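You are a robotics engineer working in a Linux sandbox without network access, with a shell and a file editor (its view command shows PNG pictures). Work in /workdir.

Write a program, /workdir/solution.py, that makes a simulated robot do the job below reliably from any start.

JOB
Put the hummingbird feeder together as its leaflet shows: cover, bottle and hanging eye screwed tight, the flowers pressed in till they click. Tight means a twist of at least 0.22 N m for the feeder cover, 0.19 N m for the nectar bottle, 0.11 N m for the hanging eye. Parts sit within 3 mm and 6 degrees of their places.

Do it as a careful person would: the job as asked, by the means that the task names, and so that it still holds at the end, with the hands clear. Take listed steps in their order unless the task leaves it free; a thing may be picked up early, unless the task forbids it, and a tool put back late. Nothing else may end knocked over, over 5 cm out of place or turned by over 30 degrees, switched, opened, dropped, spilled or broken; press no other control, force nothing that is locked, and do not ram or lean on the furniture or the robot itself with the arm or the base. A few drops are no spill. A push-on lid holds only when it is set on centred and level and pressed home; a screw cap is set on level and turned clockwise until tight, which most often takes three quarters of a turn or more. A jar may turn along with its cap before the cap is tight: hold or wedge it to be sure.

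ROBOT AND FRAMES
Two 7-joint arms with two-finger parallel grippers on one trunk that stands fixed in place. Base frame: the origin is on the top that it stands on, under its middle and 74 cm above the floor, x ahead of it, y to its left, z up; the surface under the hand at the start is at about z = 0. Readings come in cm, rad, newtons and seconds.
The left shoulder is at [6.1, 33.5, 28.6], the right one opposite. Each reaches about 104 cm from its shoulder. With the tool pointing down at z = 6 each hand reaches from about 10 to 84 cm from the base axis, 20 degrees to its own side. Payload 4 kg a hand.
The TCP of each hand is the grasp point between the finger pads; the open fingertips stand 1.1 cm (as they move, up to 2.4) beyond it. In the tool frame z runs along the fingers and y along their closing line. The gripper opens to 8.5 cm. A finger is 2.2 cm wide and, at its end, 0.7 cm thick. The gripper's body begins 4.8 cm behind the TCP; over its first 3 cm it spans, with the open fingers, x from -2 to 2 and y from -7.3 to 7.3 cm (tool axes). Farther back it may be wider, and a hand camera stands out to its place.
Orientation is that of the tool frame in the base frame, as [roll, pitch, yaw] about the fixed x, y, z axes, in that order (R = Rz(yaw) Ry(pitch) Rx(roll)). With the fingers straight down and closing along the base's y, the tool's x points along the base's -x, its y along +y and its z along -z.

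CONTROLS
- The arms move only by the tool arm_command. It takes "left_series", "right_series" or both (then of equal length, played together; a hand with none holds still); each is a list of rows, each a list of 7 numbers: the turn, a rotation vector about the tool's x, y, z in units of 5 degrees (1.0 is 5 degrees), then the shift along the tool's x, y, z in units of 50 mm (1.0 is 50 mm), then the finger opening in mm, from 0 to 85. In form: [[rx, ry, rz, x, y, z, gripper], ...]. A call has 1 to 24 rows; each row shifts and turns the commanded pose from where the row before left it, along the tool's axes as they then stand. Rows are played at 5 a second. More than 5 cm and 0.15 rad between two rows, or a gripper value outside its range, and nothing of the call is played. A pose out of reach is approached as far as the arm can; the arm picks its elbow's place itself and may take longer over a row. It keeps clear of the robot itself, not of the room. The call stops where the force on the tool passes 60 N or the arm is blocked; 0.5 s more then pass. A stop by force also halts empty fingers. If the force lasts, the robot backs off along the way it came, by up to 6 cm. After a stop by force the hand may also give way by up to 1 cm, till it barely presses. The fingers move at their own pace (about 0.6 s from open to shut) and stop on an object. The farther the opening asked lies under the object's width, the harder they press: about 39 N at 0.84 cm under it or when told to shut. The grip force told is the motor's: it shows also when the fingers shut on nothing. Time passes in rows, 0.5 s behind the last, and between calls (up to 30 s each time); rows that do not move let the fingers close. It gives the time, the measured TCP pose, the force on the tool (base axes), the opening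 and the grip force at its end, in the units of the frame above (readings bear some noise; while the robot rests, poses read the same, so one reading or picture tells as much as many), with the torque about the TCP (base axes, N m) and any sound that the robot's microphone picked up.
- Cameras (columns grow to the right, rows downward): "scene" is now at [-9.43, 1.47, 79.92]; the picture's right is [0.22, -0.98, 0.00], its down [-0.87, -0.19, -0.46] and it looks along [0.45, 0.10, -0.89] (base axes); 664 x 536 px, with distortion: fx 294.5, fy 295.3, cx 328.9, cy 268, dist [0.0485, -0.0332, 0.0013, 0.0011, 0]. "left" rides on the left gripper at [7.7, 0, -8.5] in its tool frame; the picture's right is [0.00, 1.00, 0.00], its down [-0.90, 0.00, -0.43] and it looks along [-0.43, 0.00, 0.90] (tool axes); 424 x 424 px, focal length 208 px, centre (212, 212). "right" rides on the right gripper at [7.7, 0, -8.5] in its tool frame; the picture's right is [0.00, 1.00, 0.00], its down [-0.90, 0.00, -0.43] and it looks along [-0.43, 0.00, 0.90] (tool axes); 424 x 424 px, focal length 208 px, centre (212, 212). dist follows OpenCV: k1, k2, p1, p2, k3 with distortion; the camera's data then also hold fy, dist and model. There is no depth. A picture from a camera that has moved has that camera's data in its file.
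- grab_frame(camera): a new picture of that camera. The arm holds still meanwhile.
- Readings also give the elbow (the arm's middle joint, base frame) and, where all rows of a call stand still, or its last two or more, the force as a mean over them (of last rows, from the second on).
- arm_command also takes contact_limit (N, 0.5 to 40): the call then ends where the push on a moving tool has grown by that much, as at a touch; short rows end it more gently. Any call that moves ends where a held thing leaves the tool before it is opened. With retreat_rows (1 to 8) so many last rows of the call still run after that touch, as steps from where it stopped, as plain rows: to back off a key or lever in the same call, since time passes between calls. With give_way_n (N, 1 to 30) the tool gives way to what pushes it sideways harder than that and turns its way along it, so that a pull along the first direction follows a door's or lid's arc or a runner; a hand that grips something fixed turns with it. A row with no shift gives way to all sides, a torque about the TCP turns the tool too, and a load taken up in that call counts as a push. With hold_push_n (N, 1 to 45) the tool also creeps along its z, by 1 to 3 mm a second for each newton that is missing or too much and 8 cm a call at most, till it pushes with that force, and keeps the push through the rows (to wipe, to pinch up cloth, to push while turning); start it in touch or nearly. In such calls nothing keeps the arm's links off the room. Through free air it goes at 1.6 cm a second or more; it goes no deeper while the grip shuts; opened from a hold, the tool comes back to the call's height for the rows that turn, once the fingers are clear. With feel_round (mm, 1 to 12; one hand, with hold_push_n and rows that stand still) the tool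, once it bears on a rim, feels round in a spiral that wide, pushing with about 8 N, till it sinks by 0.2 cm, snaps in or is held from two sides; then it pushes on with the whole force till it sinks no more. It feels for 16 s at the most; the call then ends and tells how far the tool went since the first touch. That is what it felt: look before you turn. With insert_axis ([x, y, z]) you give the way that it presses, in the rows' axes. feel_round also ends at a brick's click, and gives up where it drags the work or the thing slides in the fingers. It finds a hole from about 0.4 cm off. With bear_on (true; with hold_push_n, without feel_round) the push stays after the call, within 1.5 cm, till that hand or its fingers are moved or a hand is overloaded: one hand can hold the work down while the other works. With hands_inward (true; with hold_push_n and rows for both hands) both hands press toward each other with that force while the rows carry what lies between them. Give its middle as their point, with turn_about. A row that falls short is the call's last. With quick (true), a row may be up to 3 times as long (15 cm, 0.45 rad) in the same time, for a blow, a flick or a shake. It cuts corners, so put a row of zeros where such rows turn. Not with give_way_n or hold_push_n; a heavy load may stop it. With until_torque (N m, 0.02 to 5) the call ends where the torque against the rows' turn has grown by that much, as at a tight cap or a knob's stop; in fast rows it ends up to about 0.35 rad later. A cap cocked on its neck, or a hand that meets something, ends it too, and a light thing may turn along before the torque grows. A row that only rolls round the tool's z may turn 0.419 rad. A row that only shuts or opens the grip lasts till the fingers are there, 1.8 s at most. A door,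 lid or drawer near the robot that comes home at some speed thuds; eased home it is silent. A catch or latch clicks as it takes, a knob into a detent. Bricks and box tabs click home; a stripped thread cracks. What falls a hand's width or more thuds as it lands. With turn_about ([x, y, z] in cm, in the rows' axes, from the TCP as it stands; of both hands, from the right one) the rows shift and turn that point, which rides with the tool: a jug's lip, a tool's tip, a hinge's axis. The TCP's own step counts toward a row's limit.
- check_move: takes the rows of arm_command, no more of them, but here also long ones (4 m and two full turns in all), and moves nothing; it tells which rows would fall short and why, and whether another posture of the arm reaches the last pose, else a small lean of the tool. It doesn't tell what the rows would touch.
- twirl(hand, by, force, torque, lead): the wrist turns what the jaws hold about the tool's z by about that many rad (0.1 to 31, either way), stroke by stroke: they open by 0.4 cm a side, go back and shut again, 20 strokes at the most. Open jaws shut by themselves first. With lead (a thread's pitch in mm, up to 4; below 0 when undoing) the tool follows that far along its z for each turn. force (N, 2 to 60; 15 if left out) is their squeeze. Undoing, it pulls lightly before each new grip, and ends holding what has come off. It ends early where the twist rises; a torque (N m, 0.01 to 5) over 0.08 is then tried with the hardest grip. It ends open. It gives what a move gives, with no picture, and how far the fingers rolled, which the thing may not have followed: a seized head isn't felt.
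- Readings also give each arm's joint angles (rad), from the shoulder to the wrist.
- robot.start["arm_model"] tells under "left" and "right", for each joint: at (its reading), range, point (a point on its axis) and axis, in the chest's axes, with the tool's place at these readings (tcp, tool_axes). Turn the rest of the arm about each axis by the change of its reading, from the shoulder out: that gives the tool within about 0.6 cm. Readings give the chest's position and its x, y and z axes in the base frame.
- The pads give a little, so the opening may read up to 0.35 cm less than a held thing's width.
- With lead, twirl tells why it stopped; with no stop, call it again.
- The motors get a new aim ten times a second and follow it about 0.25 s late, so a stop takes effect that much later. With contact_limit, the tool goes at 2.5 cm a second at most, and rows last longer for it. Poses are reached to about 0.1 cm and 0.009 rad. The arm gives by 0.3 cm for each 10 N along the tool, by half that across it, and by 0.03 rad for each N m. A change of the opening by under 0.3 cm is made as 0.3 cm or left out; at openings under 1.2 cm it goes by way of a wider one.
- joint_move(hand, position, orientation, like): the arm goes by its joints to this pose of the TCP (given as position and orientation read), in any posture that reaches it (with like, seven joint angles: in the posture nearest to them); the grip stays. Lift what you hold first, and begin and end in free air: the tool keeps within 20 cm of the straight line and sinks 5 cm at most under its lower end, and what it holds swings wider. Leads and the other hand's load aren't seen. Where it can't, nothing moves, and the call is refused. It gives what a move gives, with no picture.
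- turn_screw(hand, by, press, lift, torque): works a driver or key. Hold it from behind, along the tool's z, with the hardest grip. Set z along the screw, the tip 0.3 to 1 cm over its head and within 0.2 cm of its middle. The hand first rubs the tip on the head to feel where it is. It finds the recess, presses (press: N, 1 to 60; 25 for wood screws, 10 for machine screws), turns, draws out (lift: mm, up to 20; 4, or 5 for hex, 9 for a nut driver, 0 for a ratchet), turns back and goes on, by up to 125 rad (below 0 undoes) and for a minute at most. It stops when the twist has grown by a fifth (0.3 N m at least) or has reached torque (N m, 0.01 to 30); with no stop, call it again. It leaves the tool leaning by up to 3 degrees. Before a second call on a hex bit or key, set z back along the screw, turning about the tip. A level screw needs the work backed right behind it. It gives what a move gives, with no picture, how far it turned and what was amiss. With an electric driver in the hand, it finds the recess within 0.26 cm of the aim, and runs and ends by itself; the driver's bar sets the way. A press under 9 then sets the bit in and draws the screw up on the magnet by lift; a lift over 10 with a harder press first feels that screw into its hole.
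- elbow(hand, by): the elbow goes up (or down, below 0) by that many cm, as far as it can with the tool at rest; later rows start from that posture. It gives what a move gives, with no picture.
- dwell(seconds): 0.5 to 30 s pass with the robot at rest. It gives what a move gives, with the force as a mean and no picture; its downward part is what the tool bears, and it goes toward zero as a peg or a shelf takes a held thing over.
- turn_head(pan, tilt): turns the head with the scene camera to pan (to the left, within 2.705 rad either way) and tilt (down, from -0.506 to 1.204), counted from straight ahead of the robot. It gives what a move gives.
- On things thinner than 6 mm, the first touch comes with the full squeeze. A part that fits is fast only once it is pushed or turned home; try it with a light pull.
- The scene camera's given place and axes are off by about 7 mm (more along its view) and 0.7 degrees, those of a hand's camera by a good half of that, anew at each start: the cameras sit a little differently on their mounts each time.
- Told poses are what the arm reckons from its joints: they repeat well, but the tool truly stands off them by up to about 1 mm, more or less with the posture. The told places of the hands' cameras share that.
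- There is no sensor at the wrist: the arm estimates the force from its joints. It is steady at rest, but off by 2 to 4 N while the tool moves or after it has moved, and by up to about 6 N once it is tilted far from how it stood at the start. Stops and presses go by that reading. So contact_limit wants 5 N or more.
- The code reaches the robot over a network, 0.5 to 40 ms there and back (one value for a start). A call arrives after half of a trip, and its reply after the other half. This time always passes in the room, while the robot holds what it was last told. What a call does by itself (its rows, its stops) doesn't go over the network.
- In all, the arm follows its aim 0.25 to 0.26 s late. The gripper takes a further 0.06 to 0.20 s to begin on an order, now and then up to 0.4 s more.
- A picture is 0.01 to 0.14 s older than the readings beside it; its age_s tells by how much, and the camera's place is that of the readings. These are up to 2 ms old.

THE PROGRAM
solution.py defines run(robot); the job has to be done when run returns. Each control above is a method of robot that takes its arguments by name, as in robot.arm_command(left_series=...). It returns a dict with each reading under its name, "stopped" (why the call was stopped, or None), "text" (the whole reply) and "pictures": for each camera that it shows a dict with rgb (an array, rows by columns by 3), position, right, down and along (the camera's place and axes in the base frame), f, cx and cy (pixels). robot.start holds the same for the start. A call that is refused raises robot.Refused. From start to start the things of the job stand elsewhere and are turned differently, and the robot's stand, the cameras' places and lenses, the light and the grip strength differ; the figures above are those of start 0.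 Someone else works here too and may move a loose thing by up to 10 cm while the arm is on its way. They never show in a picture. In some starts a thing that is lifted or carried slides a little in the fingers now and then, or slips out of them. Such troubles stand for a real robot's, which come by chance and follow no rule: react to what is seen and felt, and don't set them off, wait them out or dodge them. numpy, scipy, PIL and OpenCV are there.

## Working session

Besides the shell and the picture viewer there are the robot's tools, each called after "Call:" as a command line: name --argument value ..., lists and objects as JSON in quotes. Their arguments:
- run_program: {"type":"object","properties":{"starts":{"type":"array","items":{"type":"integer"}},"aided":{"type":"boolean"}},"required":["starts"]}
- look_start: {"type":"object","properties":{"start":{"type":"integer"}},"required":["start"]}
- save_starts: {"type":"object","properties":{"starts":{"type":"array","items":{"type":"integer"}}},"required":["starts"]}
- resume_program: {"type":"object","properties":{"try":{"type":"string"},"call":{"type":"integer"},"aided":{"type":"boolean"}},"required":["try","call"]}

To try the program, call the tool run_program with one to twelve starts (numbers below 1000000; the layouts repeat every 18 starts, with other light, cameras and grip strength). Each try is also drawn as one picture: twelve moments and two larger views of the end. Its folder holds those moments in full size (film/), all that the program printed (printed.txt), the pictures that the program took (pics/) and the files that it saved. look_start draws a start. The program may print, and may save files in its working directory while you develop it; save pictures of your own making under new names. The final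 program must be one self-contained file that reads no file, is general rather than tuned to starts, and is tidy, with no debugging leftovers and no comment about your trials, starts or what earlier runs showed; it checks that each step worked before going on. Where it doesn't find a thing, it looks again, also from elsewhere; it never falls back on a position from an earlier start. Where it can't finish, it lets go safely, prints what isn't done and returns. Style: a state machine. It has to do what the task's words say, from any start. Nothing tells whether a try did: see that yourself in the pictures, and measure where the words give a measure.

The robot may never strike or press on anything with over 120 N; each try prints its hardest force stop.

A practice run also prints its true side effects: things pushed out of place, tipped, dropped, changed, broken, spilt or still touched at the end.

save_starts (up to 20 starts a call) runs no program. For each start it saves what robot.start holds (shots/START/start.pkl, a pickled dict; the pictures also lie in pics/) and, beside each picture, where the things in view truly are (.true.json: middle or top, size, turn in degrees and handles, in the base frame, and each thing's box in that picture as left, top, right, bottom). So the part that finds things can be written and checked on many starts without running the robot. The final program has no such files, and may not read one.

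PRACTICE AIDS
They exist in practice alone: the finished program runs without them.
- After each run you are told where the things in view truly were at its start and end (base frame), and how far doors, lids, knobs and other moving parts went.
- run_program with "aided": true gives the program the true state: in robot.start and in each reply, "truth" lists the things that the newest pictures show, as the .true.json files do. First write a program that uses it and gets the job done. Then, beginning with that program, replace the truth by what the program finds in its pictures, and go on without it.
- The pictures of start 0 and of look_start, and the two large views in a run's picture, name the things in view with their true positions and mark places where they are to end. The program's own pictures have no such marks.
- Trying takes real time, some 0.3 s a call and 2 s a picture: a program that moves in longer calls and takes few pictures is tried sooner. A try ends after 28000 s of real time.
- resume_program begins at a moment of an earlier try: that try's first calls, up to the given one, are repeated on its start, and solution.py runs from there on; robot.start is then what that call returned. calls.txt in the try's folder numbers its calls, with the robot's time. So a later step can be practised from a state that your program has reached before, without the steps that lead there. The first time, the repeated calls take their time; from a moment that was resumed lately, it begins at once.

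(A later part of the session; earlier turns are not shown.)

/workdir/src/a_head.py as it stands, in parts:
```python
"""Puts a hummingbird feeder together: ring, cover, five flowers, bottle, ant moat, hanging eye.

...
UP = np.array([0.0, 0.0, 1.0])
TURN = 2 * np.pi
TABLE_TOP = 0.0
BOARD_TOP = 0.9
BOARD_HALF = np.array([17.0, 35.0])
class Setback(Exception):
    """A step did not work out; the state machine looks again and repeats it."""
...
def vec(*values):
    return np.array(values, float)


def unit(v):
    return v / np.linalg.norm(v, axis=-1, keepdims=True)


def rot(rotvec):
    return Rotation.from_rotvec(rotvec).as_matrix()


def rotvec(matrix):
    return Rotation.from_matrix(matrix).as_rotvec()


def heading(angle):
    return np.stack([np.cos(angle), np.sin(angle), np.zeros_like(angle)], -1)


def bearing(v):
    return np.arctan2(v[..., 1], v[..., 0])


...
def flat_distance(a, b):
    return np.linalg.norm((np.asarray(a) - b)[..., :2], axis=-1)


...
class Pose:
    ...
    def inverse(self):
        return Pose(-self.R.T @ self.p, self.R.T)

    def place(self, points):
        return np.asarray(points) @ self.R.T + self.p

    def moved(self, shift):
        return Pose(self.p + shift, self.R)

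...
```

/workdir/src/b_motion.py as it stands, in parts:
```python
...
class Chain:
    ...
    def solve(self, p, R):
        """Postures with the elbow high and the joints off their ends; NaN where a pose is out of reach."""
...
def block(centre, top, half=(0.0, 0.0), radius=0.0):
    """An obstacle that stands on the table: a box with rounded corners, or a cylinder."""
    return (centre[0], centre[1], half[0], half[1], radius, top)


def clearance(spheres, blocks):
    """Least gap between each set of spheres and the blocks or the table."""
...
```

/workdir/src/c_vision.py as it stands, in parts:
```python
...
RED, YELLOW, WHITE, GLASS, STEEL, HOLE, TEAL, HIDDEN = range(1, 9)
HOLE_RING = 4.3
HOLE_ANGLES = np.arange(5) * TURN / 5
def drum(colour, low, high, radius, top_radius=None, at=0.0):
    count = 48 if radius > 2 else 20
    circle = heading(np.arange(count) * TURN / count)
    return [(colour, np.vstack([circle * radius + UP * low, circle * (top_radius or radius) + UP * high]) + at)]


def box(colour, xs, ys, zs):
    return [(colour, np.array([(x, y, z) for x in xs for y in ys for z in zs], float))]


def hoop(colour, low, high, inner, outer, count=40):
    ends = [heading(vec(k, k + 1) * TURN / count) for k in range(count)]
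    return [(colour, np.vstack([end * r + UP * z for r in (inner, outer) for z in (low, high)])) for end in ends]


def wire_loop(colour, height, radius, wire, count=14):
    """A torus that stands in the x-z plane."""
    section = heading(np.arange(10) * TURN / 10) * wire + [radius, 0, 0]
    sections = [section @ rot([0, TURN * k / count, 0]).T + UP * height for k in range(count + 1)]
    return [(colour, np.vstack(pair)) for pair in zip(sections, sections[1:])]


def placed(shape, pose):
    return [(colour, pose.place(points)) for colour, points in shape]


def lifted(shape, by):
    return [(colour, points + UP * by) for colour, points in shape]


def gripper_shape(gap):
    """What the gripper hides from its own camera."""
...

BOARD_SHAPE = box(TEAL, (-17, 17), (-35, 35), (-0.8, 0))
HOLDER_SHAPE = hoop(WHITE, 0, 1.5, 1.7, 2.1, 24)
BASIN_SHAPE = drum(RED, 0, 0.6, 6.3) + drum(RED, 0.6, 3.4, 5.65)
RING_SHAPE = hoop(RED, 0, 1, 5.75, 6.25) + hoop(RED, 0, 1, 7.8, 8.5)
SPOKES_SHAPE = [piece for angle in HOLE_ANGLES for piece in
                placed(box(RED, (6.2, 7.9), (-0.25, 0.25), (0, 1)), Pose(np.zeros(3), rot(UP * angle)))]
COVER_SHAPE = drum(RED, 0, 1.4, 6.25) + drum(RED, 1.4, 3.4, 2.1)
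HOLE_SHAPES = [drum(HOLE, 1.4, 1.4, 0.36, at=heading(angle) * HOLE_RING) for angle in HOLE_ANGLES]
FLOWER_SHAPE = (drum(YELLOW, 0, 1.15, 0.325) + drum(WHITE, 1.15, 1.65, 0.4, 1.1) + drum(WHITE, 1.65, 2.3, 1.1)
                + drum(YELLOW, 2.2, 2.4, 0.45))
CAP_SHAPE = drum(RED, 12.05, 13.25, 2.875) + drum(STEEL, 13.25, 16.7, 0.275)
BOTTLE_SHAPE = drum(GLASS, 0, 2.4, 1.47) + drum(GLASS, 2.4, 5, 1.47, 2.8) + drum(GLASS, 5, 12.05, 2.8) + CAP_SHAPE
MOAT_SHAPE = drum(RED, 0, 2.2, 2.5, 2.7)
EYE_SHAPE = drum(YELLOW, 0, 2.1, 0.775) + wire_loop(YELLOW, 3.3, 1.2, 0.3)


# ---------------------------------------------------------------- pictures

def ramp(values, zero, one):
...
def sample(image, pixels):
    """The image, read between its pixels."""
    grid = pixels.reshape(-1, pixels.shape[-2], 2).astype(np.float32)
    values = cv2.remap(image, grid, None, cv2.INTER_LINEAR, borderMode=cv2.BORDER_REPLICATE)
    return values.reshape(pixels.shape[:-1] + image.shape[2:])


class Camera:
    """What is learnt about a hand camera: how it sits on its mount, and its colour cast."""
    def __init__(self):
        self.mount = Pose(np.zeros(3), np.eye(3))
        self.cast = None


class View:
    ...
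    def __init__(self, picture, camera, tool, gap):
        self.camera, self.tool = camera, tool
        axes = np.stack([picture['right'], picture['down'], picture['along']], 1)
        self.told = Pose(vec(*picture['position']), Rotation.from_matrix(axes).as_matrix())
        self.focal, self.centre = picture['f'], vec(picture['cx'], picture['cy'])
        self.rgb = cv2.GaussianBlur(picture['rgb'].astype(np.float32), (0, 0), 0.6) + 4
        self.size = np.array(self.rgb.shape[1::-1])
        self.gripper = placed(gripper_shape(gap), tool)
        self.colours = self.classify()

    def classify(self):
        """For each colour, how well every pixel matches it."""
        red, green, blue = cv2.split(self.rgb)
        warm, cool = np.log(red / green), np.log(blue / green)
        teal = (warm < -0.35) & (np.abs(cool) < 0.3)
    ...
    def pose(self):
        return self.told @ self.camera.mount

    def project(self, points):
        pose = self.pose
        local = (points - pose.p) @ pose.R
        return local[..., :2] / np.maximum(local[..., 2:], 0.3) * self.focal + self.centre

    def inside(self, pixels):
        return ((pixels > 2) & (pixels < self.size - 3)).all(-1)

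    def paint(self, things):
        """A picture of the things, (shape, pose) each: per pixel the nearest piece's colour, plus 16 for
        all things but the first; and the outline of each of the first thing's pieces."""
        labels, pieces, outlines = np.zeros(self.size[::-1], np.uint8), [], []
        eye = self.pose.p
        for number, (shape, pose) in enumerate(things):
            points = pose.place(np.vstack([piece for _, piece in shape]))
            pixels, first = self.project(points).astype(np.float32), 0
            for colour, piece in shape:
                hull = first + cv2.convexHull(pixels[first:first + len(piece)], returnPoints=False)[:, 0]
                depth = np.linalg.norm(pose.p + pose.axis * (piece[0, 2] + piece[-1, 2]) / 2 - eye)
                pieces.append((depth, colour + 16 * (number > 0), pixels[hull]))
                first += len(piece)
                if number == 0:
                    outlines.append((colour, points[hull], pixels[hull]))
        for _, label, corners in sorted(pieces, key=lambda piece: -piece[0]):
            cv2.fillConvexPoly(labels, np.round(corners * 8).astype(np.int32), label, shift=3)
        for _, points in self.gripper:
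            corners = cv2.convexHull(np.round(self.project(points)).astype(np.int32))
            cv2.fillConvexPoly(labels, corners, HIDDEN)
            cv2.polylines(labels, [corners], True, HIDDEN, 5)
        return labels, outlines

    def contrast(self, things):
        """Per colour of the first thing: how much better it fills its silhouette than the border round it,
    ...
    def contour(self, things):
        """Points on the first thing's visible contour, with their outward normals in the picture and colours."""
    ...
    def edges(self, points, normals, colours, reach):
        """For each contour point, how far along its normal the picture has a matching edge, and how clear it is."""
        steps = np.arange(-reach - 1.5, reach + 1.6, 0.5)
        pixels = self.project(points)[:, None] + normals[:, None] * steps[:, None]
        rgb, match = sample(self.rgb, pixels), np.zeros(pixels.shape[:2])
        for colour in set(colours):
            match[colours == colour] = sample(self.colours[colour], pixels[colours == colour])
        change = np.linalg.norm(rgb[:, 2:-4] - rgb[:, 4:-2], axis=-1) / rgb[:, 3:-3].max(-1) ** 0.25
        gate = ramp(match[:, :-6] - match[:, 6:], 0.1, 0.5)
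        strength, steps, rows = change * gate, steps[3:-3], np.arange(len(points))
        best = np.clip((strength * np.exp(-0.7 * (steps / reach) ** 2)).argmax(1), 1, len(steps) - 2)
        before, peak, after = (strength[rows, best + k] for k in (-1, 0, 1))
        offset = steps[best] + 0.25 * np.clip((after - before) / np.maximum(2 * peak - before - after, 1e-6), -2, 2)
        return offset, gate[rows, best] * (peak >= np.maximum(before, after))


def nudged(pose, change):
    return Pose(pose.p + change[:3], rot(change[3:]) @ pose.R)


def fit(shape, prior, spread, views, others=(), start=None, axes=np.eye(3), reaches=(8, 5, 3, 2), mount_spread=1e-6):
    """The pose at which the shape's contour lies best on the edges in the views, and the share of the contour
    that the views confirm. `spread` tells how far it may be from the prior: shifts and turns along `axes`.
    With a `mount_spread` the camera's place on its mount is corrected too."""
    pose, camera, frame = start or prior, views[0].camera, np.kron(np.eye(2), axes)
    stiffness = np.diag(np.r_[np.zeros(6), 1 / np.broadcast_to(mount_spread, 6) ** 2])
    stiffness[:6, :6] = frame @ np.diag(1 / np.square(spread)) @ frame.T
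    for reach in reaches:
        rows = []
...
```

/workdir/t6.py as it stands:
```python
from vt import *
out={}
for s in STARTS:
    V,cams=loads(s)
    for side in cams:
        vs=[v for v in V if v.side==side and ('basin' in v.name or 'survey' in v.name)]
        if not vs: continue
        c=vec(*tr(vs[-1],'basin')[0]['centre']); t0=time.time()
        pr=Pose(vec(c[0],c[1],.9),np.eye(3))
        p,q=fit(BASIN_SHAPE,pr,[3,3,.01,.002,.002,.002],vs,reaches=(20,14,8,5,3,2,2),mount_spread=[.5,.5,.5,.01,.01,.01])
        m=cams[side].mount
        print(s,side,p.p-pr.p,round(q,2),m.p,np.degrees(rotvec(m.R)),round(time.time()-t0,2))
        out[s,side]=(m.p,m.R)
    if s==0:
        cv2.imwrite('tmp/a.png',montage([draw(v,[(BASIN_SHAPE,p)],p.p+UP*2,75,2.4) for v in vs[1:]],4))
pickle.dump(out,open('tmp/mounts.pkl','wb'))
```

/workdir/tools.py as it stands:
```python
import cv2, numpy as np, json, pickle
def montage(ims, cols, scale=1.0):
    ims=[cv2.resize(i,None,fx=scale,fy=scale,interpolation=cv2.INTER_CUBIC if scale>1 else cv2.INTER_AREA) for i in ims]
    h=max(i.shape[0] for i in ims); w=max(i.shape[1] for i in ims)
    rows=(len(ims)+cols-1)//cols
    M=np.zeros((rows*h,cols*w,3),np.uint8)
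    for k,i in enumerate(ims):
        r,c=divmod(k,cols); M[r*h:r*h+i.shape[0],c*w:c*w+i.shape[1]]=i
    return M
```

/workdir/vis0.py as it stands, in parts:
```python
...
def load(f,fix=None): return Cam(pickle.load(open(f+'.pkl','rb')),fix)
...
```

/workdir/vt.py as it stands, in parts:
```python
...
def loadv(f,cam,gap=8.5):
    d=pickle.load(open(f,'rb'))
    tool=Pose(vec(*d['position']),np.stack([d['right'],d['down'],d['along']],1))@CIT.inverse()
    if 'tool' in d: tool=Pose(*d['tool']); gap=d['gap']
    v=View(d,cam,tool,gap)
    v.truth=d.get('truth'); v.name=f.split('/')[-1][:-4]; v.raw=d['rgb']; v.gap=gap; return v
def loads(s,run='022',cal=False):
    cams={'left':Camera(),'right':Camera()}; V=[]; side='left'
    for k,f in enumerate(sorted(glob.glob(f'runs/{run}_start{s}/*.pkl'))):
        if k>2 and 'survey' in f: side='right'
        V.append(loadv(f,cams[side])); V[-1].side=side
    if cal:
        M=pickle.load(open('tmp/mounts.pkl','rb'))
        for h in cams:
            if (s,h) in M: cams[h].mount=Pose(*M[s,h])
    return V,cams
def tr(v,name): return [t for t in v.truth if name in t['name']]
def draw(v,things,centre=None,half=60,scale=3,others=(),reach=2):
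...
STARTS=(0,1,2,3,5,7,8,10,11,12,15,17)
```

View /workdir/tmp/a.png

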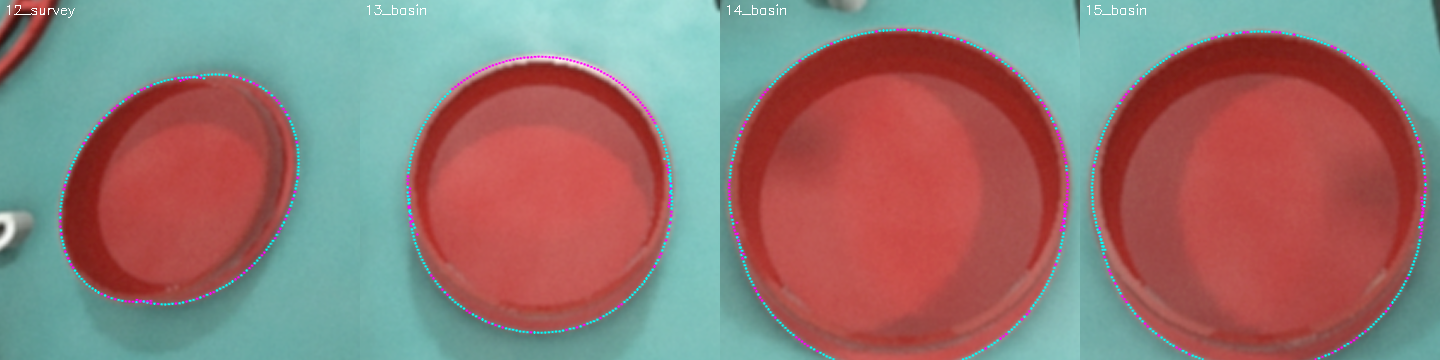

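```bash
cd /workdir; python3 - <<'E'
s=open('src/c_vision.py').read()
old=s[s.index("        best = np.clip((strength"):s.index("def nudged")]
new='''        peaks = strength[:, 1:-1] * (strength[:, 1:-1] >= np.maximum(strength[:, :-2], strength[:, 2:]))
        best = 1 + (peaks * np.exp(-0.7 * (steps[1:-1] / reach) ** 2)).argmax(1)
        before, peak, after = (strength[rows, best + k] for k in (-1, 0, 1))
        offset = steps[best] + 0.25 * np.clip((after - before) / np.maximum(2 * peak - before - after, 1e-6), -2, 2)
        return offset, gate[rows, best] * (peaks.max(1) > 0)


'''
s=s.replace(old,new); open('src/c_vision.py','w').write(s)
E
cat >> vt.py <<'E'
import collections
def resid(acc,shape,pose,vs,others=(),reach=4,dz=.1):
    for v in vs:
        P,N,C=v.contour([(shape,pose),*others])
        if not len(P): continue
        o,c=v.edges(P,N,C,reach); d=((P-v.pose.p)@v.pose.R)[:,2]; Lc=pose.inverse().place(P)
        for l,oo,cc,dd,col in zip(Lc,o,c,d,C):
            if cc>.5: acc[int(col),round(round(l[2]/dz)*dz,2),round(round(np.hypot(*l[:2])/dz)*dz,2)].append((oo*dd/208,oo))
def report(acc,mn=60):
    for k in sorted(acc):
        a=np.array(acc[k])
        if len(a)>=mn: print(k,len(a),'med cm %.3f px %.2f  mad px %.2f'%(*np.median(a,0),np.median(abs(a[:,1]-np.median(a[:,1])))))
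E
python3 t6.py | awk '{print $1,$2,$(NF-9),$0}' | cut -d' ' -f4- | head -8
cat > t8.py <<'E'
from vt import *
for name,shape,h in (('basin',BASIN_SHAPE,1.7),('ring',RING_SHAPE,.5),('cover',COVER_SHAPE,1.7),('moat',MOAT_SHAPE,1.1),('flower',FLOWER_SHAPE,1.2)):
    acc=collections.defaultdict(list); errs=[]; ims=[]
    for s in STARTS:
        V,cams=loads(s,cal=True)
        groups=collections.defaultdict(list)
        for v in V:
            if name in v.name: groups[v.side,v.name[3:]].append(v)
        for vs in groups.values():
            t=min(tr(vs[0],name),key=lambda t:np.linalg.norm(vs[0].project(vec(*t['centre']))-[212,200]))
            if t['tilt']>1: continue
            pr=Pose(vec(*t['centre'])-UP*h,np.eye(3))
            p,q=fit(shape,pr,[1,1,.01,.002,.002,.002],vs,reaches=(5,3,2))
            resid(acc,shape,p,vs); errs.append([*(p.p-pr.p)[:2],q])
            if len(ims)<1: ims.append(draw(vs[-1],[(shape,p)],p.p+UP*h,90 if h!=1.2 and h!=1.1 else 40,2 if h!=1.2 and h!=1.1 else 4.5))
    e=np.array(errs); print(name,len(e),'err sd',e.std(0),'mean',e.mean(0),'min q',e[:,2].min()); report(acc)
    cv2.imwrite(f'tmp/p_{name}.png',ims[0])
cv2.imwrite('tmp/a.png',montage([cv2.imread(f'tmp/p_{n}.png') for n in ('ring','cover','moat','flower')],4))
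E
python3 t8.py
```

```text
0 left [-0.04 -0.08 -0.  ] 0.95 [ 0.31  0.18 -0.66] [-0.16 -0.29 -0.21] 0.08
0 right [-0.05 -0.06  0.  ] 0.92 [-0.48  0.19  0.19] [-0.38  0.42  0.53] 0.07
1 left [ 0.02 -0.13 -0.  ] 0.93 [ 0.52  0.57 -0.18] [-0.2   0.22 -0.06] 0.09
1 right [-0.07 -0.09  0.  ] 0.88 [0.37 0.11 0.04] [0.03 0.34 0.37] 0.08
2 left [0.02 0.06 0.  ] 0.93 [-0.37  0.16  0.39] [-0.19  0.17  0.25] 0.08
2 right [ 0.05  0.07 -0.  ] 0.87 [ 0.01  0.46 -0.17] [ 0.29 -0.17  0.89] 0.07
3 left [-0.06 -0.11 -0.  ] 0.96 [ 0.04  0.07 -0.4 ] [ 0.22 -0.29 -0.36] 0.08
3 right [-0.03  0.02  0.  ] 0.95 [ 0.23 -0.4   0.13] [ 0.09 -0.05  0.39] 0.08
basin 23 err sd [0.23 0.3  0.21] mean [-0.12 -0.    0.32] min q 0.0287331758724181
(1, 0.0, 6.3) 1280 med cm 0.000 px 0.00  mad px 0.50
(1, 0.6, 6.3) 6294 med cm -0.013 px -0.13  mad px 0.72
(1, 3.4, 5.6) 9427 med cm -0.005 px -0.05  mad px 0.88
ring 12 err sd [0.82 0.55 0.17] mean [-0.17  0.48  0.22] min q 0.03431026636929615
(1, 0.0, 5.7) 2780 med cm -0.114 px -1.14  mad px 1.18
(1, 0.0, 6.2) 348 med cm 0.106 px 1.17  mad px 1.33
(1, 0.0, 7.8) 4588 med cm -0.073 px -0.74  mad px 1.18
(1, 0.9, 8.5) 60 med cm -0.025 px -0.29  mad px 1.46
(1, 1.0, 5.7) 565 med cm -0.044 px -0.51  mad px 1.63
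(1, 1.0, 6.2) 3424 med cm 0.026 px 0.27  mad px 1.27
(1, 1.0, 8.5) 5131 med cm -0.069 px -0.73  mad px 1.19
cover 9 err sd [0.4  0.28 0.11] mean [-0.1   0.06  0.32] min q 0.16812048680627417
(1, 0.0, 6.2) 535 med cm -0.051 px -0.59  mad px 1.89
(1, 1.4, 6.2) 3100 med cm 0.043 px 0.43  mad px 1.21
moat 11 err sd [0.37 0.37 0.24] mean [0.02 0.04 0.32] min q 0.0827885885472554
(1, 0.0, 2.5) 380 med cm -0.070 px -0.84  mad px 1.56
(1, 2.2, 2.7) 1349 med cm -0.001 px -0.01  mad px 1.61
flower 22 err sd [0.83 0.97 0.2 ] mean [0.08 0.08 0.21] min q 0.02799413310912363
(2, 2.2, 0.4) 156 med cm 0.041 px 0.51  mad px 0.91
(2, 2.4, 0.4) 183 med cm 0.018 px 0.24  mad px 1.22
(3, 1.6, 1.1) 1048 med cm 0.067 px 0.86  mad px 1.19
(3, 1.7, 1.1) 86 med cm 0.001 px 0.02  mad px 1.86
(3, 2.3, 1.1) 629 med cm 0.089 px 1.11  mad px 1.57
```

```bash
cd /workdir; python3 - <<'E'
s=open('src/c_vision.py').read()
a=s.index("def fit(")
s=s[:a]+'''def fit(shape, prior, spread, views, others=(), start=None, axes=np.eye(3), reaches=(8, 5, 3, 2), mount_spread=()):
    """The pose at which the shape's contour lies best on the edges in the views, and the share of the contour
    that the views confirm. `spread` tells how far it may be from the prior: shifts and turns along `axes`.
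    With a `mount_spread` the camera's place on its mount is corrected too."""
    pose, camera, count = start or prior, views[0].camera, 6 + len(mount_spread)
    frame = np.kron(np.eye(count // 3), axes)
    stiffness = frame @ np.diag(1 / np.square([*spread, *mount_spread])) @ frame.T
    for reach in reaches:
        rows = []
        for view in views:
            points, normals, colours = view.contour([(shape, pose), *others])
            if len(points):
                offsets, clear = view.edges(points, normals, colours, reach)
                eye = view.pose
                local = (points - eye.p) @ eye.R
                slope = np.c_[normals, -(normals * local[:, :2]).sum(1) / local[:, 2]] * view.focal / local[:, 2:]
                pull = slope @ eye.R.T
                share = 1 / np.sqrt(1 + np.bincount(colours)[colours] / 6)
                rows.append(np.c_[pull, np.cross(points - pose.p, pull), -slope, -np.cross(local, slope),
                                  offsets, clear, share])
        if not rows:
            return prior, 0.0
        slopes, (offsets, clear, share) = np.vstack(rows)[:, :count], np.vstack(rows)[:, 12:].T
        astray = np.r_[pose.p - prior.p, rotvec(pose.R @ prior.R.T), camera.mount.p, rotvec(camera.mount.R)][:count]
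        miss = offsets
        for width in (reach, reach / 2, reach / 3, reach / 3):
            weights = clear * share / 0.6 ** 2 / (1 + (miss / max(width, 0.8)) ** 2) ** 2
            change = np.linalg.solve(slopes.T * weights @ slopes + stiffness,
                                     slopes.T @ (weights * offsets) - stiffness @ astray)
            miss = offsets - slopes @ change
        pose = nudged(pose, change[:6])
        if count > 6:
            camera.mount = camera.mount @ Pose(change[6:9], rot(change[9:]))
    return pose, float(np.average((clear > 0.5) & (np.abs(miss) < 1.1), weights=share))


'''
open('src/c_vision.py','w').write(s)
E
python3 t6.py >/dev/null; python3 t8.py
```

```text
basin 23 err sd [0.06 0.07 0.03] mean [-0.01  0.    0.91] min q 0.8353238814071362
(1, 0.0, 6.3) 1686 med cm -0.008 px -0.09  mad px 0.17
(1, 0.6, 6.3) 7738 med cm -0.003 px -0.03  mad px 0.23
(1, 3.4, 5.6) 10939 med cm -0.001 px -0.02  mad px 0.32
ring 12 err sd [0.06 0.08 0.05] mean [0.01 0.04 0.56] min q 0.49227787151052427
(1, 0.0, 5.7) 4749 med cm -0.168 px -1.63  mad px 0.50
(1, 0.0, 6.2) 503 med cm 0.070 px 0.80  mad px 0.29
(1, 0.0, 7.8) 7398 med cm -0.085 px -0.85  mad px 0.61
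(1, 0.1, 7.8) 84 med cm -0.071 px -0.76  mad px 0.67
(1, 0.9, 8.5) 109 med cm -0.085 px -0.99  mad px 1.03
(1, 1.0, 5.7) 1059 med cm -0.056 px -0.67  mad px 0.24
(1, 1.0, 6.2) 5459 med cm 0.088 px 0.95  mad px 0.47
(1, 1.0, 8.5) 8352 med cm -0.052 px -0.55  mad px 0.41
cover 9 err sd [0.06 0.04 0.06] mean [-0.01  0.03  0.94] min q 0.8236501286073348
(1, 0.0, 6.2) 946 med cm -0.013 px -0.15  mad px 0.40
(1, 1.4, 6.2) 3610 med cm 0.023 px 0.25  mad px 0.23
moat 11 err sd [0.06 0.06 0.07] mean [-0.04 -0.03  0.78] min q 0.62577085905507
(1, 0.0, 2.5) 599 med cm -0.159 px -1.84  mad px 0.99
(1, 2.2, 2.7) 2077 med cm 0.018 px 0.22  mad px 0.23
flower 22 err sd [0.12 0.12 0.08] mean [ 0.03 -0.04  0.47] min q 0.3513339020762091
(2, 0.0, 0.3) 126 med cm -0.123 px -1.44  mad px 0.74
(2, 2.2, 0.4) 459 med cm -0.008 px -0.10  mad px 0.46
(2, 2.4, 0.4) 533 med cm 0.076 px 0.96  mad px 0.67
(3, 1.6, 1.1) 1590 med cm 0.070 px 0.89  mad px 0.78
(3, 1.7, 1.1) 686 med cm 0.045 px 0.55  mad px 0.73
(3, 2.3, 1.1) 1150 med cm 0.196 px 2.45  mad px 0.73
```

```bash
cd /workdir; cat > t9.py <<'E'
from vt import *
ims=[]
V,cams=loads(1,cal=True); g=lambda n:[v for v in V if v.name.startswith(n)][0]
v=g('06'); t=tr(v,'ring')[0]; p,q=fit(RING_SHAPE,Pose(vec(*t['centre'])-UP*.5,np.eye(3)),[1,1,.01,.002,.002,.002],[v,g('05')])
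ims.append(draw(v,[(RING_SHAPE,p)],p.p+vec(0,7,0),42,4.5)); ims.append(draw(v,[(RING_SHAPE,p)],p.p+vec(6,0,0),42,4.5))
v=g('01'); t=tr(v,'moat')[0]; p,q=fit(MOAT_SHAPE,Pose(vec(*t['centre'])-UP*1.1,np.eye(3)),[1,1,.01,.002,.002,.002],[g('18'),g('19')])
ims.append(draw(g('19'),[(MOAT_SHAPE,p)],p.p+UP,54,3.5))
V,cams=loads(0,cal=True)
v=g('08'); t=min(tr(v,'flower'),key=lambda t:np.linalg.norm(v.project(vec(*t['centre']))-[212,200])); p,q=fit(FLOWER_SHAPE,Pose(vec(*t['centre'])-UP*1.2,np.eye(3)),[1,1,.01,.002,.002,.002],[v,g('07')])
ims.append(draw(v,[(FLOWER_SHAPE,p)],p.p+UP*2,27,7))
V,cams=loads(8,cal=True); v=g('08'); t=max(tr(v,'flower'),key=lambda t:t['tilt']); print(t); ims.append(draw(v,[],vec(*t['centre']),27,7))
V,cams=loads(11,cal=True); v=g('08'); t=max(tr(v,'flower'),key=lambda t:t['tilt']); print(t); ims.append(draw(v,[],vec(*t['centre']),27,7))
v=g('21'); t=tr(v,'eye')[0]; print(t); ims.append(draw(v,[],vec(*t['centre']),42,4.5))
V,cams=loads(1,cal=True); v=g('23'); t=tr(v,'bottle')[0]; print(t); ims.append(draw(v,[],vec(*t['centre']),95,2))
cv2.imwrite('tmp/a.png',montage(ims,4))
E
python3 t9.py
```

```text
{'name': 'feeding flower', 'centre': [17.8, 46.8, 1.2], 'size': [2.5, 2.3, 2.4], 'yaw': -69.0, 'tilt': 91, 'foot_top_z': [-0.5, 2.9]}
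{'name': 'feeding flower', 'centre': [12.2, 25.8, 1.2], 'size': [2.5, 2.3, 2.4], 'yaw': -89.0, 'tilt': 90, 'foot_top_z': [-0.4, 2.7]}
{'name': 'hanging eye', 'centre': [48.8, -26.3, 0.9], 'size': [3.2, 1.6, 4.8], 'yaw': -9.0, 'tilt': 88, 'foot_top_z': [-0.7, 2.4]}
{'name': 'nectar bottle', 'centre': [58.4, -5.5, 2.8], 'size': [5.8, 5.8, 16.7], 'yaw': 35.0, 'tilt': 90, 'foot_top_z': [-1.2, 6.9]}
```

View /workdir/tmp/a.png

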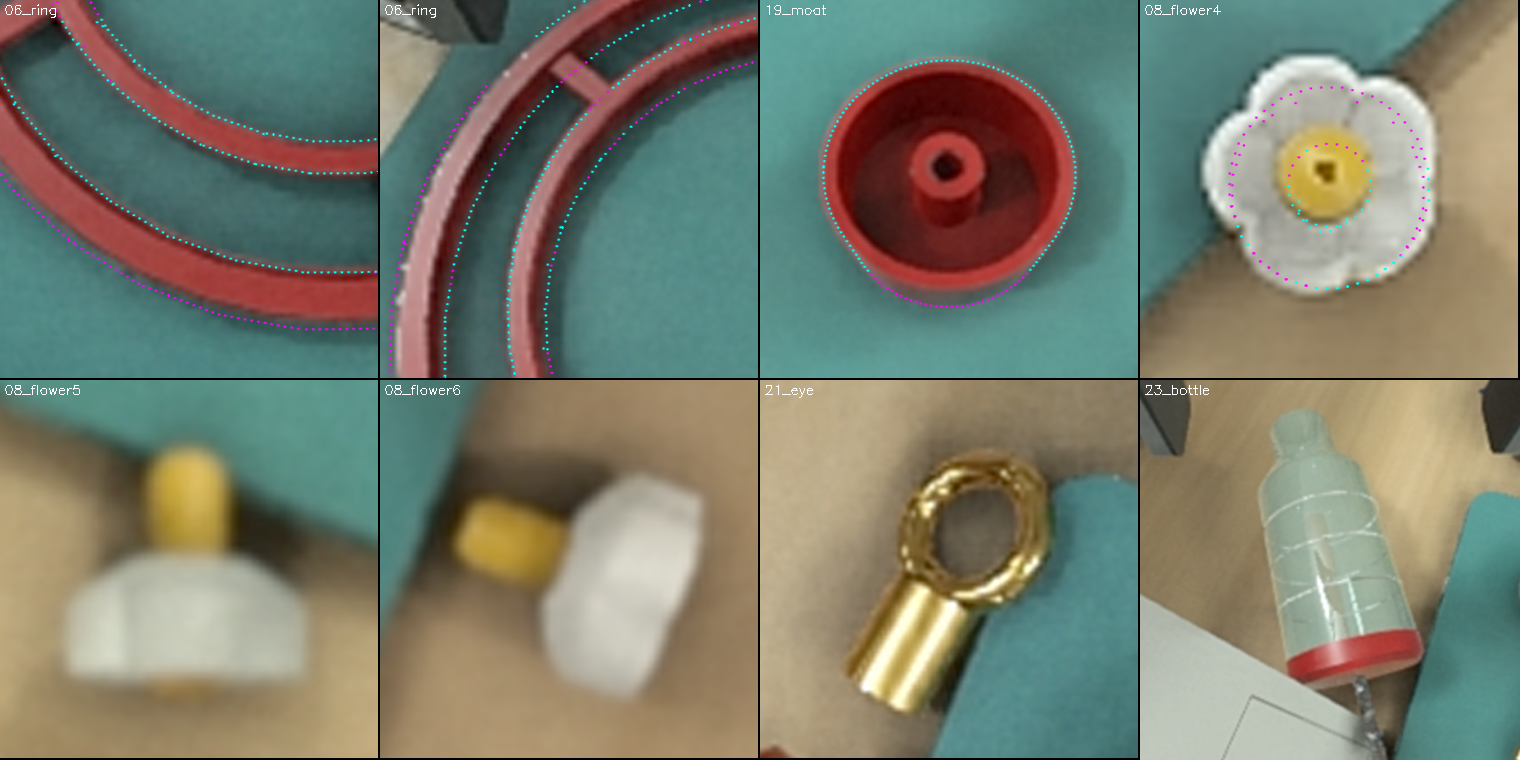

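```bash
cd /workdir; python3 - <<'E'
s=open('src/c_vision.py').read()
a=s.index("BOARD_SHAPE ="); b=s.index("# ---------------------------------------------------------------- pictures")
s=s[:a]+'''BOARD_SHAPE = box(TEAL, (-17, 17), (-35, 35), (-0.8, 0))
LEAFLET_SHAPE = [(WHITE, np.array([(z / 2, y, z) for y in (-21, 21) for z in (0.6, 26.5)]))]
HOLDER_SHAPE = hoop(WHITE, 0, 1.5, 1.7, 2.1, 24)
BASIN_SHAPE = drum(RED, 0, 0.6, 6.3) + drum(RED, 0.6, 3.4, 5.65)
RING_SHAPE = hoop(RED, 0.25, 1, 5.8, 6.32) + hoop(RED, 0.15, 1, 7.82, 8.45) + [
    (RED, box(RED, (6.2, 7.9), (-0.22, 0.22), (0.4, 0.9))[0][1] @ rot(UP * angle).T) for angle in HOLE_ANGLES]
LID_SHAPE = drum(RED, 0, 1.4, 6.26) + drum(RED, 1.4, 3.4, 2.1)
HOLE_SHAPES = [drum(HOLE, 1.4, 1.4, 0.36, at=heading(angle) * HOLE_RING) for angle in HOLE_ANGLES]
COVER_SHAPE = sum(HOLE_SHAPES, LID_SHAPE)
FLOWER_SHAPE = (drum(YELLOW, 0, 1.15, 0.35) + drum(WHITE, 1.15, 1.65, 0.55, 1.17) + drum(WHITE, 1.65, 2.25, 1.19)
                + drum(YELLOW, 2.2, 2.4, 0.48))
CAP_SHAPE = drum(RED, 12.05, 13.25, 2.875) + drum(STEEL, 13.25, 16.7, 0.275)
BOTTLE_SHAPE = drum(GLASS, 0, 2.4, 1.47) + drum(GLASS, 2.4, 5, 1.47, 2.8) + drum(GLASS, 5, 12.05, 2.8) + CAP_SHAPE
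MOAT_SHAPE = drum(RED, 0, 2.2, 2.45, 2.71)
EYE_SHAPE = drum(YELLOW, 0, 1.9, 0.775) + wire_loop(YELLOW, 3.2, 1.28, 0.32)


'''+s[b:]
open('src/c_vision.py','w').write(s)
E
cat > src/d_finding.py <<'E'
# ---------------------------------------------------------------- finding things

@dataclass
class Rest:
    """A way in which a part can lie: its lean, and a point on its axis with that point's height over the support."""
    lean: float
    anchor: float
    height: float
    band: tuple
    turns: np.ndarray = (0.0,)

    def pose(self, spot, support, turn):
        R = rot(UP * turn) @ rot([self.lean, 0, 0])
        return Pose(vec(*spot[:2], support + self.height) - R[:, 2] * self.anchor, R)


@dataclass(eq=False)
class Kind:
    """A kind of part. `colour` and each rest's `band` (inner and outer radius) tell how it shows from afar."""
    name: str
    shape: list
    colour: int
    rests: list
    length: float
    radius: float


FIFTHS = np.arange(8) * TURN / 40
ALL_ROUND = np.arange(16) * TURN / 16
RING = Kind('perch ring', RING_SHAPE, RED, [Rest(0, 0.7, 0.7, (5.7, 8.5), FIFTHS)], 1.0, 8.5)
COVER = Kind('feeder cover', COVER_SHAPE, RED, [Rest(0, 1.2, 1.2, (0, 6.3), FIFTHS)], 3.4, 6.25)
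BASIN = Kind('nectar basin', BASIN_SHAPE, RED, [Rest(0, 2, 2, (0, 6.3))], 3.4, 6.3)
BOTTLE = Kind('nectar bottle', BOTTLE_SHAPE, RED, [Rest(0, 13, 13, (0, 2.9)),
                                                   Rest(np.pi / 2, 12.65, 2.85, (0, 2), ALL_ROUND)], 16.7, 2.88)
MOAT = Kind('ant moat', MOAT_SHAPE, RED, [Rest(0, 1.6, 1.6, (0, 2.7)), Rest(np.pi, 1.1, 1.1, (0, 2.7)),
                                          Rest(1.48, 1.1, 2.6, (0, 2), ALL_ROUND)], 2.2, 2.7)
EYE = Kind('hanging eye', EYE_SHAPE, YELLOW, [Rest(0, 2.4, 2.4, (0, 1.5), ALL_ROUND[:8]),
                                              Rest(1.76, 2.4, 0.7, (0, 2), ALL_ROUND)], 4.8, 1.6)
FLOWER = Kind('flower', FLOWER_SHAPE, YELLOW, [Rest(0, 2.3, 2.3, (0, 0.6)), Rest(np.pi, 0.5, 1.9, (0, 0.6)),
                                               Rest(np.pi / 2, 0.6, 1.2, (0, 0.6), ALL_ROUND)], 2.4, 1.25)


@dataclass(eq=False)
class Part:
    kind: Kind
    pose: Pose
    score: float = 0.0

    @property
    def middle(self):
        return self.pose.place(UP * self.kind.length / 2)

    @property
    def thing(self):
        return self.kind.shape, self.pose


def mosaic(views, colour, xs, ys, height, known=()):
    """How well the level plane at this height matches the colour, where no known thing hides it."""
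    grid = np.stack([*np.meshgrid(xs, ys, indexing='ij'), np.full((len(xs), len(ys)), height)], -1)
    total, count = np.zeros((2, len(xs), len(ys)))
    for view in views:
        pixels = view.project(grid)
        hidden = cv2.dilate((view.paint(known)[0] > 0).astype(np.float32), np.ones((3, 3)))
        seen = view.inside(pixels) * (1 - sample(hidden, pixels))
        total, count = total + seen * sample(view.colours[colour], pixels), count + seen
    return total / np.maximum(count, 1)


def spots(views, colour, band, height, area, known, count):
    """The places at which a round patch or a band of the colour stands out most."""
    cell = 0.25
    xs, ys = (np.arange(low, high, cell) for low, high in zip(*area))
    steps = np.arange(-int((band[1] + 1.6) / cell), int((band[1] + 1.6) / cell) + 1) * cell
    radii = np.hypot(*np.meshgrid(steps, steps))
    patch = (radii >= band[0]) & (radii <= band[1])
    border = ((radii > band[1] + 0.5) & (radii < band[1] + 1.6)) | (radii < band[0] - 0.7)
    response = cv2.filter2D(mosaic(views, colour, xs, ys, height, known), -1, patch / patch.sum() - border / border.sum(),
                            borderType=cv2.BORDER_CONSTANT)
    peaks = np.argwhere((response >= cv2.dilate(response, np.ones((9, 9)))) & (response > 0.06))
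    return [vec(xs[i], ys[j]) for i, j in sorted(peaks, key=lambda peak: -response[tuple(peak)])[:count]]


def clearest(views, point, count):
    """The views that show the point largest and unhidden."""
    def worth(view):
        pixel = view.project(point)
        return (view.inside(pixel[None] + [[-8, -8], [8, 8]]).all() and not view.blind[int(pixel[1]), int(pixel[0])]) \
            / np.linalg.norm(view.pose.p - point)
    return [view for view in sorted(views, key=worth, reverse=True)[:count] if worth(view) > 0]


def likeness(thing, views, others=()):
    """How well the views show the thing's colours where they should be: 1 is perfect."""
    results = [view.contrast([thing, *others]) for view in views]
    means = [np.average([result[colour][0] for result in results if colour in result],
                        weights=[result[colour][1] for result in results if colour in result])
             for colour in {colour for result in results for colour in result}]
    return (np.mean(means) + np.min(means)) / 2 if means else 0.0


class Table:
    """The board and what stands round it."""

    def __init__(self, views):
        xs, ys = np.arange(0, 75, 0.25), np.arange(-50, 75, 0.25)
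        teal = mosaic(views, TEAL, xs, ys, BOARD_TOP)
        inner, outer = (cv2.boxFilter(teal, -1, tuple((8 * (BOARD_HALF[::-1] + rim) + 1).astype(int)), normalize=False,
                                      borderType=cv2.BORDER_CONSTANT) for rim in (0, 1))
        i, j = np.unravel_index((2 * inner - outer).argmax(), teal.shape)
        self.board, share = fit(BOARD_SHAPE, Pose(vec(xs[i], ys[j], BOARD_TOP), np.eye(3)), [1, 1, *[1e-3] * 4], views)
        if share < 0.2:
            raise Setback('the board is not in sight')
        self.leaflet, _ = fit(LEAFLET_SHAPE, self.board.moved(vec(17.7, 0, -BOARD_TOP)), [0.5, 3, *[1e-3] * 4], views,
                              reaches=(30, 20, 10, 5, 3))
        x, y = self.board.p[:2]
        self.surroundings = [block((x, y + 50), 11.5, (19, 13.3)), block((x + 8, y - 47), 4.5, (12, 11)),
                             block((x - 11.9, y - 44), 3.3, (4.6, 6.5))]
        self.surroundings += [block(self.leaflet.p + [z / 2 + 10, 0, 0], z + 3, (10, 21)) for z in range(0, 27, 3)]

    def support(self, point):
        return BOARD_TOP if (np.abs(point[:2] - self.board.p[:2]) < BOARD_HALF).all() else TABLE_TOP

    def is_open(self, spot):
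        return clearance(np.array([[*spot[:2], 1.0, 0.0]]), self.surroundings) > 0


def measure(kind, pose, views, table, others=(), reaches=(8, 5, 3, 2)):
    """Fits the part at about this pose; it is taken to rest flat wherever the pictures agree with that."""
    rest = min(kind.rests, key=lambda rest: abs(rest.lean - pose.lean))
    shape, to_anchor = lifted(kind.shape, -rest.anchor), Pose(UP * rest.anchor, np.eye(3))
    start = pose @ to_anchor
    across = unit(np.cross(UP, start.axis)) if 0.5 < rest.lean < 2.5 else start.R[:, 0]
    flat = rest.pose(start.p, table.support(start.p), bearing(across)) @ to_anchor
    roll = 0.3 if kind is EYE else 0.1
    loose, share = fit(shape, flat, [2, 2, 0.8, *([0.12, 0.12] if rest.lean == 0 else [roll, roll]), 0.5], views, others,
                       start, reaches=reaches)
    flat = replace(flat, p=vec(*loose.p[:2], table.support(loose.p) + rest.height))
    firm, firm_share = fit(shape, flat, [2, 2, 0.03, 0.005, 0.005, 0.5], views, others, reaches=(4, 3, 2))
    pose, share = (firm, firm_share) if firm_share > share - 0.06 else (loose, share)
    pose = pose @ to_anchor.inverse()
    return Part(kind, pose, likeness((kind.shape, pose), views, others) * (0.5 + share / 2))


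def search(kind, views, table, known, area, count=6):
    """Likely places of parts of this kind in the area, the best first."""
    found, others = [], [part.thing for part in known]
    for rest in kind.rests:
        scenery = others + [(LEAFLET_SHAPE, table.leaflet)]
        for spot in filter(table.is_open, spots(views, kind.colour, rest.band, rest.height + 0.6, area, scenery, count)):
            poses = [rest.pose(spot, table.support(spot), turn) for turn in rest.turns]
            near = clearest(views, poses[0].place(UP * rest.anchor), 3)
            nearby = [part.thing for part in known if flat_distance(part.middle, poses[0].p) < 25]
            poses.sort(key=lambda pose: -likeness((kind.shape, pose), near[:2], nearby))
            found += [measure(kind, pose, near, table, nearby) for pose in poses[:2] if near]
    found.sort(key=lambda part: -part.score)
    return [part for k, part in enumerate(found)
            if all(flat_distance(part.middle, better.middle) > 1.5 * kind.radius for better in found[:k])]


E
python3 - <<'E'
s=open('/workdir/src/c_vision.py').read()
s=s.replace('''        self.gripper = placed(gripper_shape(gap), tool)
        self.colours = self.classify()
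''','''        self.colours = self.classify()
        self.blind = np.zeros(self.rgb.shape[:2], np.uint8)
        for _, points in placed(gripper_shape(gap), tool):
            cv2.fillConvexPoly(self.blind, cv2.convexHull(np.round(self.project(points)).astype(np.int32)), 1)
        self.blind = cv2.dilate(self.blind, np.ones((5, 5) if camera.calibrated else (21, 21))) > 0
''')
a=s.index("        for _, points in self.gripper:"); b=s.index("        return labels, outlines")
s=s[:a]+"        labels[self.blind] = HIDDEN\n"+s[b:]
s=s.replace("        self.cast = None\n","        self.cast = None\n        self.calibrated = False\n")
open('/workdir/src/c_vision.py','w').write(s)
s=open('/workdir/vt.py').read()
a=s.index("def loads"); b=s.index("def tr(")
s=s[:a]+'''def loads(s,run='022',cal=False):
    cams={'left':Camera(),'right':Camera()}; V=[]; side='left'
    if cal:
        M=pickle.load(open('tmp/mounts.pkl','rb'))
        for h in cams:
            if (s,h) in M: cams[h].mount=Pose(*M[s,h]); cams[h].calibrated=True
    for k,f in enumerate(sorted(glob.glob(f'runs/{run}_start{s}/*.pkl'))):
        if k>2 and 'survey' in f: side='right'
        V.append(loadv(f,cams[side])); V[-1].side=side
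    return V,cams
'''+s[b:]
open('/workdir/vt.py','w').write(s)
E
cat > t10.py <<'E'
from vt import *
AREA=((0,-50),(72,66)); res={}
for s in ([int(a) for a in sys.argv[1:]] or STARTS):
    if s==12: continue
    V,cams=loads(s,cal=True); vs=[v for v in V if 'survey' in v.name or v.name[:2]=='02']; t0=time.time()
    T={}
    for v in V:
        for t in v.truth: T.setdefault(t['name'],{})[tuple(np.round(t['centre']))]=t
    tb=Table(vs); g=lambda n:[t for k in T if n in k for t in T[k].values()]
    print(s,'board',(tb.board.p-g('board')[0]['centre'])[:2],'leaflet',(tb.leaflet.p-g('leaflet')[0]['centre'])[:2]+[9.7,0],end=' ')
    known=[]
    for kind in (RING,COVER,BASIN,BOTTLE,MOAT,FLOWER,EYE):
        f=search(kind,vs,tb,known,AREA,12 if kind is FLOWER else 5); out=[]; ts=g(kind.name.split()[-1]); n=0
        for p in f[:7 if kind is FLOWER else 2]:
            t=min(ts,key=lambda t:np.linalg.norm(p.middle-t['centre'])); e=np.linalg.norm(p.middle-t['centre'])
            if e<1.5: out.append('%.2f(e%.1f%s)'%(p.score,e,'' if abs(np.degrees(p.pose.lean)-t['tilt'])<4 else ' L%d/%d'%(np.degrees(p.pose.lean),t['tilt']))); known.append(p); res[s,kind.name,n]=(p.pose.p,p.pose.R); n+=1
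            else: out.append('x%.2f'%p.score)
        print('|',kind.name.split()[-1][:3],*out,end=' ')
    print('%.0fs'%(time.time()-t0))
pickle.dump(res,open('tmp/found.pkl','wb'))
E
python3 t10.py
```

```text
0 board [0.05 0.04] leaflet [-0.43 -0.16] | rin 0.72(e0.2) x0.04 | cov x0.14 x0.08 | bas 0.90(e0.1) x0.84 | bot 0.32(e0.1) x0.13 | moa 0.60(e0.1 L80/0) x0.35 | flo x0.73 0.66(e0.1) 0.65(e0.1) 0.58(e0.3 L13/0) x0.06 x0.03 x0.02 | eye 0.22(e0.0) x0.07 5s
1 board [ 0.05 -0.14] leaflet [-0.4  -0.14] | rin 0.74(e0.2) x0.02 | cov 0.72(e0.1) x0.14 | bas 0.90(e0.1) x0.10 | bot 0.42(e0.4 L95/90) x0.17 | moa 0.84(e0.2) | flo x0.72 0.61(e0.1 L10/0) x0.56 x0.53 0.39(e0.6 L179/0) x0.08 x0.02 | eye x0.21 x0.07 6s
2 board [0.11 0.02] leaflet [-0.34 -0.09] | rin 0.72(e0.1) x0.02 | cov 0.64(e0.3) x0.14 | bas 0.90(e0.1) x0.09 | bot x0.07 x0.05 | moa 0.83(e0.0) x0.07 | flo 0.74(e0.6 L10/0) x0.65 0.55(e0.1) x0.54 x0.10 x0.07 x0.06 | eye 0.21(e1.5 L22/101) x0.08 6s
3 board [-0.04 -0.14] leaflet [-0.43 -0.14] | rin 0.77(e0.1) x0.03 | cov x0.15 x0.08 | bas 0.91(e0.1) x0.15 | bot 0.59(e0.1) x0.12 | moa 0.83(e0.1) x0.42 | flo 0.75(e1.3 L8/0) x0.73 x0.73 0.61(e0.0) x0.10 x0.06 x0.05 | eye 0.28(e0.0 L100/96) x0.25 4s
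5 board [0.09 0.07] leaflet [-0.39 -0.01] | rin 0.76(e0.2) x0.02 | cov 0.79(e0.0) x0.15 | bas 0.89(e0.2) x0.12 | bot 0.71(e0.5) x0.12 | moa 0.85(e0.1) | flo x0.74 x0.72 0.55(e0.1) x0.07 x0.06 x0.06 x0.05 | eye 0.28(e0.5 L75/82) x0.17 5s
7 board [-0.07 -0.07] leaflet [-0.49 -0.05] | rin 0.75(e0.1) x0.02 | cov 0.83(e0.1) x0.14 | bas 0.91(e0.1) x0.11 | bot x0.07 x0.05 | moa 0.91(e0.1) x0.10 | flo x0.73 0.68(e0.0) 0.53(e0.1) x0.12 x0.07 x0.06 x0.05 | eye 0.30(e0.3) x0.21 5s
8 board [-0.03  0.06] leaflet [-0.41 -0.05] | rin 0.67(e0.1) x0.02 | cov 0.68(e0.0) x0.13 | bas 0.89(e0.1) x0.19 | bot 0.44(e0.3) x0.07 | moa 0.82(e0.2) | flo x0.70 x0.55 0.51(e0.1) x0.47 x0.13 x0.03 x0.02 | eye 0.14(e0.4 L110/101) x0.10 6s
10 board [-0.02  0.13] leaflet [-0.49  0.11] | rin 0.76(e0.2) x0.02 | cov 0.77(e0.2) x0.14 | bas 0.92(e0.2) x0.09 | bot 0.30(e0.3) x0.07 | moa 0.88(e0.2) | flo x0.70 0.66(e0.1) 0.63(e0.1) 0.62(e0.1) 0.56(e0.1) x0.20 x0.03 | eye 0.19(e0.1) x0.05 6s
11 board [0.03 0.05] leaflet [-0.39 -0.15] | rin 0.75(e0.1) x0.03 | cov 0.79(e0.0) x0.15 | bas 0.89(e0.0) x0.24 | bot x0.07 x0.06 | moa 0.91(e0.1) x0.08 | flo 0.78(e0.9 L98/90) x0.74 x0.67 x0.16 x0.03 x0.03 x0.03 | eye 0.34(e0.3 L114/88) x0.18 5s
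15 board [-0.   -0.01] leaflet [-0.43  0.27] | rin 0.72(e0.0) x0.03 | cov x0.15 | bas 0.90(e0.0) x0.11 | bot 0.44(e0.4) x0.07 | moa 0.84(e0.0) x0.39 | flo x0.73 x0.70 0.48(e0.3 L5/0) x0.16 x0.05 x0.04 x0.04 | eye x0.10 x0.06 5s
17 board [ 0.12 -0.09] leaflet [-0.26  0.18] | rin 0.71(e0.1) x0.02 | cov x0.16 x0.05 | bas 0.90(e0.1) x0.11 | bot x0.07 x0.03 | moa 0.85(e0.1) x0.10 | flo 0.73(e1.4 L6/0) x0.71 x0.66 x0.18 x0.04 x0.03 x0.02 | eye x0.12 x0.10 6s
```

```bash
cd /workdir; cat > t11.py <<'E'
from vt import *
AREA=((0,-50),(72,66))
for s in (0,3,15):
    V,cams=loads(s,cal=True); vs=[v for v in V if 'survey' in v.name or v.name[:2]=='02']; tb=Table(vs)
    print(s,sorted({tuple(t['centre']) for v in V for t in tr(v,'flower')}))
    for p in search(FLOWER,vs,tb,[],AREA,12)[:5]: print('   ',p.middle,round(p.score,2),round(np.degrees(p.pose.lean)),len(clearest(vs,p.middle,3)))
E
python3 t11.py
```

```text
0 [(17.0, 44.0, 1.2), (18.4, 26.5, 1.2), (22.2, 33.2, 2.1), (22.7, 38.8, 2.1), (25.8, 7.5, 2.1)]
    [18.72 26.37  2.97] 0.73 11 1
    [22.2  33.12  2.1 ] 0.66 0 3
    [22.74 38.71  2.09] 0.65 0 3
    [25.62  7.22  2.03] 0.58 13 3
    [33.42  2.72  2.1 ] 0.06 90 3
3 [(12.1, 23.2, 1.2), (12.3, 10.8, 1.2), (17.4, 39.6, 2.1), (18.3, 18.8, 2.1), (23.7, -4.7, 2.1)]
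    [12.36 22.58  2.32] 0.75 8 1
    [12.53 10.6   2.68] 0.73 10 1
    [18.36 17.76  5.2 ] 0.73 162 1
    [23.67 -4.72  2.1 ] 0.61 0 3
    [ 34.3  -21.99   1.25] 0.11 92 2
15 [(13.5, 26.4, 1.2), (16.6, 37.4, 2.1), (18.0, 49.0, 2.1), (18.6, 32.6, 2.1), (22.6, 36.8, 2.1)]
    [14.08 25.56  4.51] 0.73 162 1
    [18.59 31.36  4.89] 0.7 153 1
    [22.62 36.96  1.89] 0.48 5 3
    [ 33.27 -15.49   1.79] 0.16 176 2
    [72.07 53.48  1.2 ] 0.05 90 1
```

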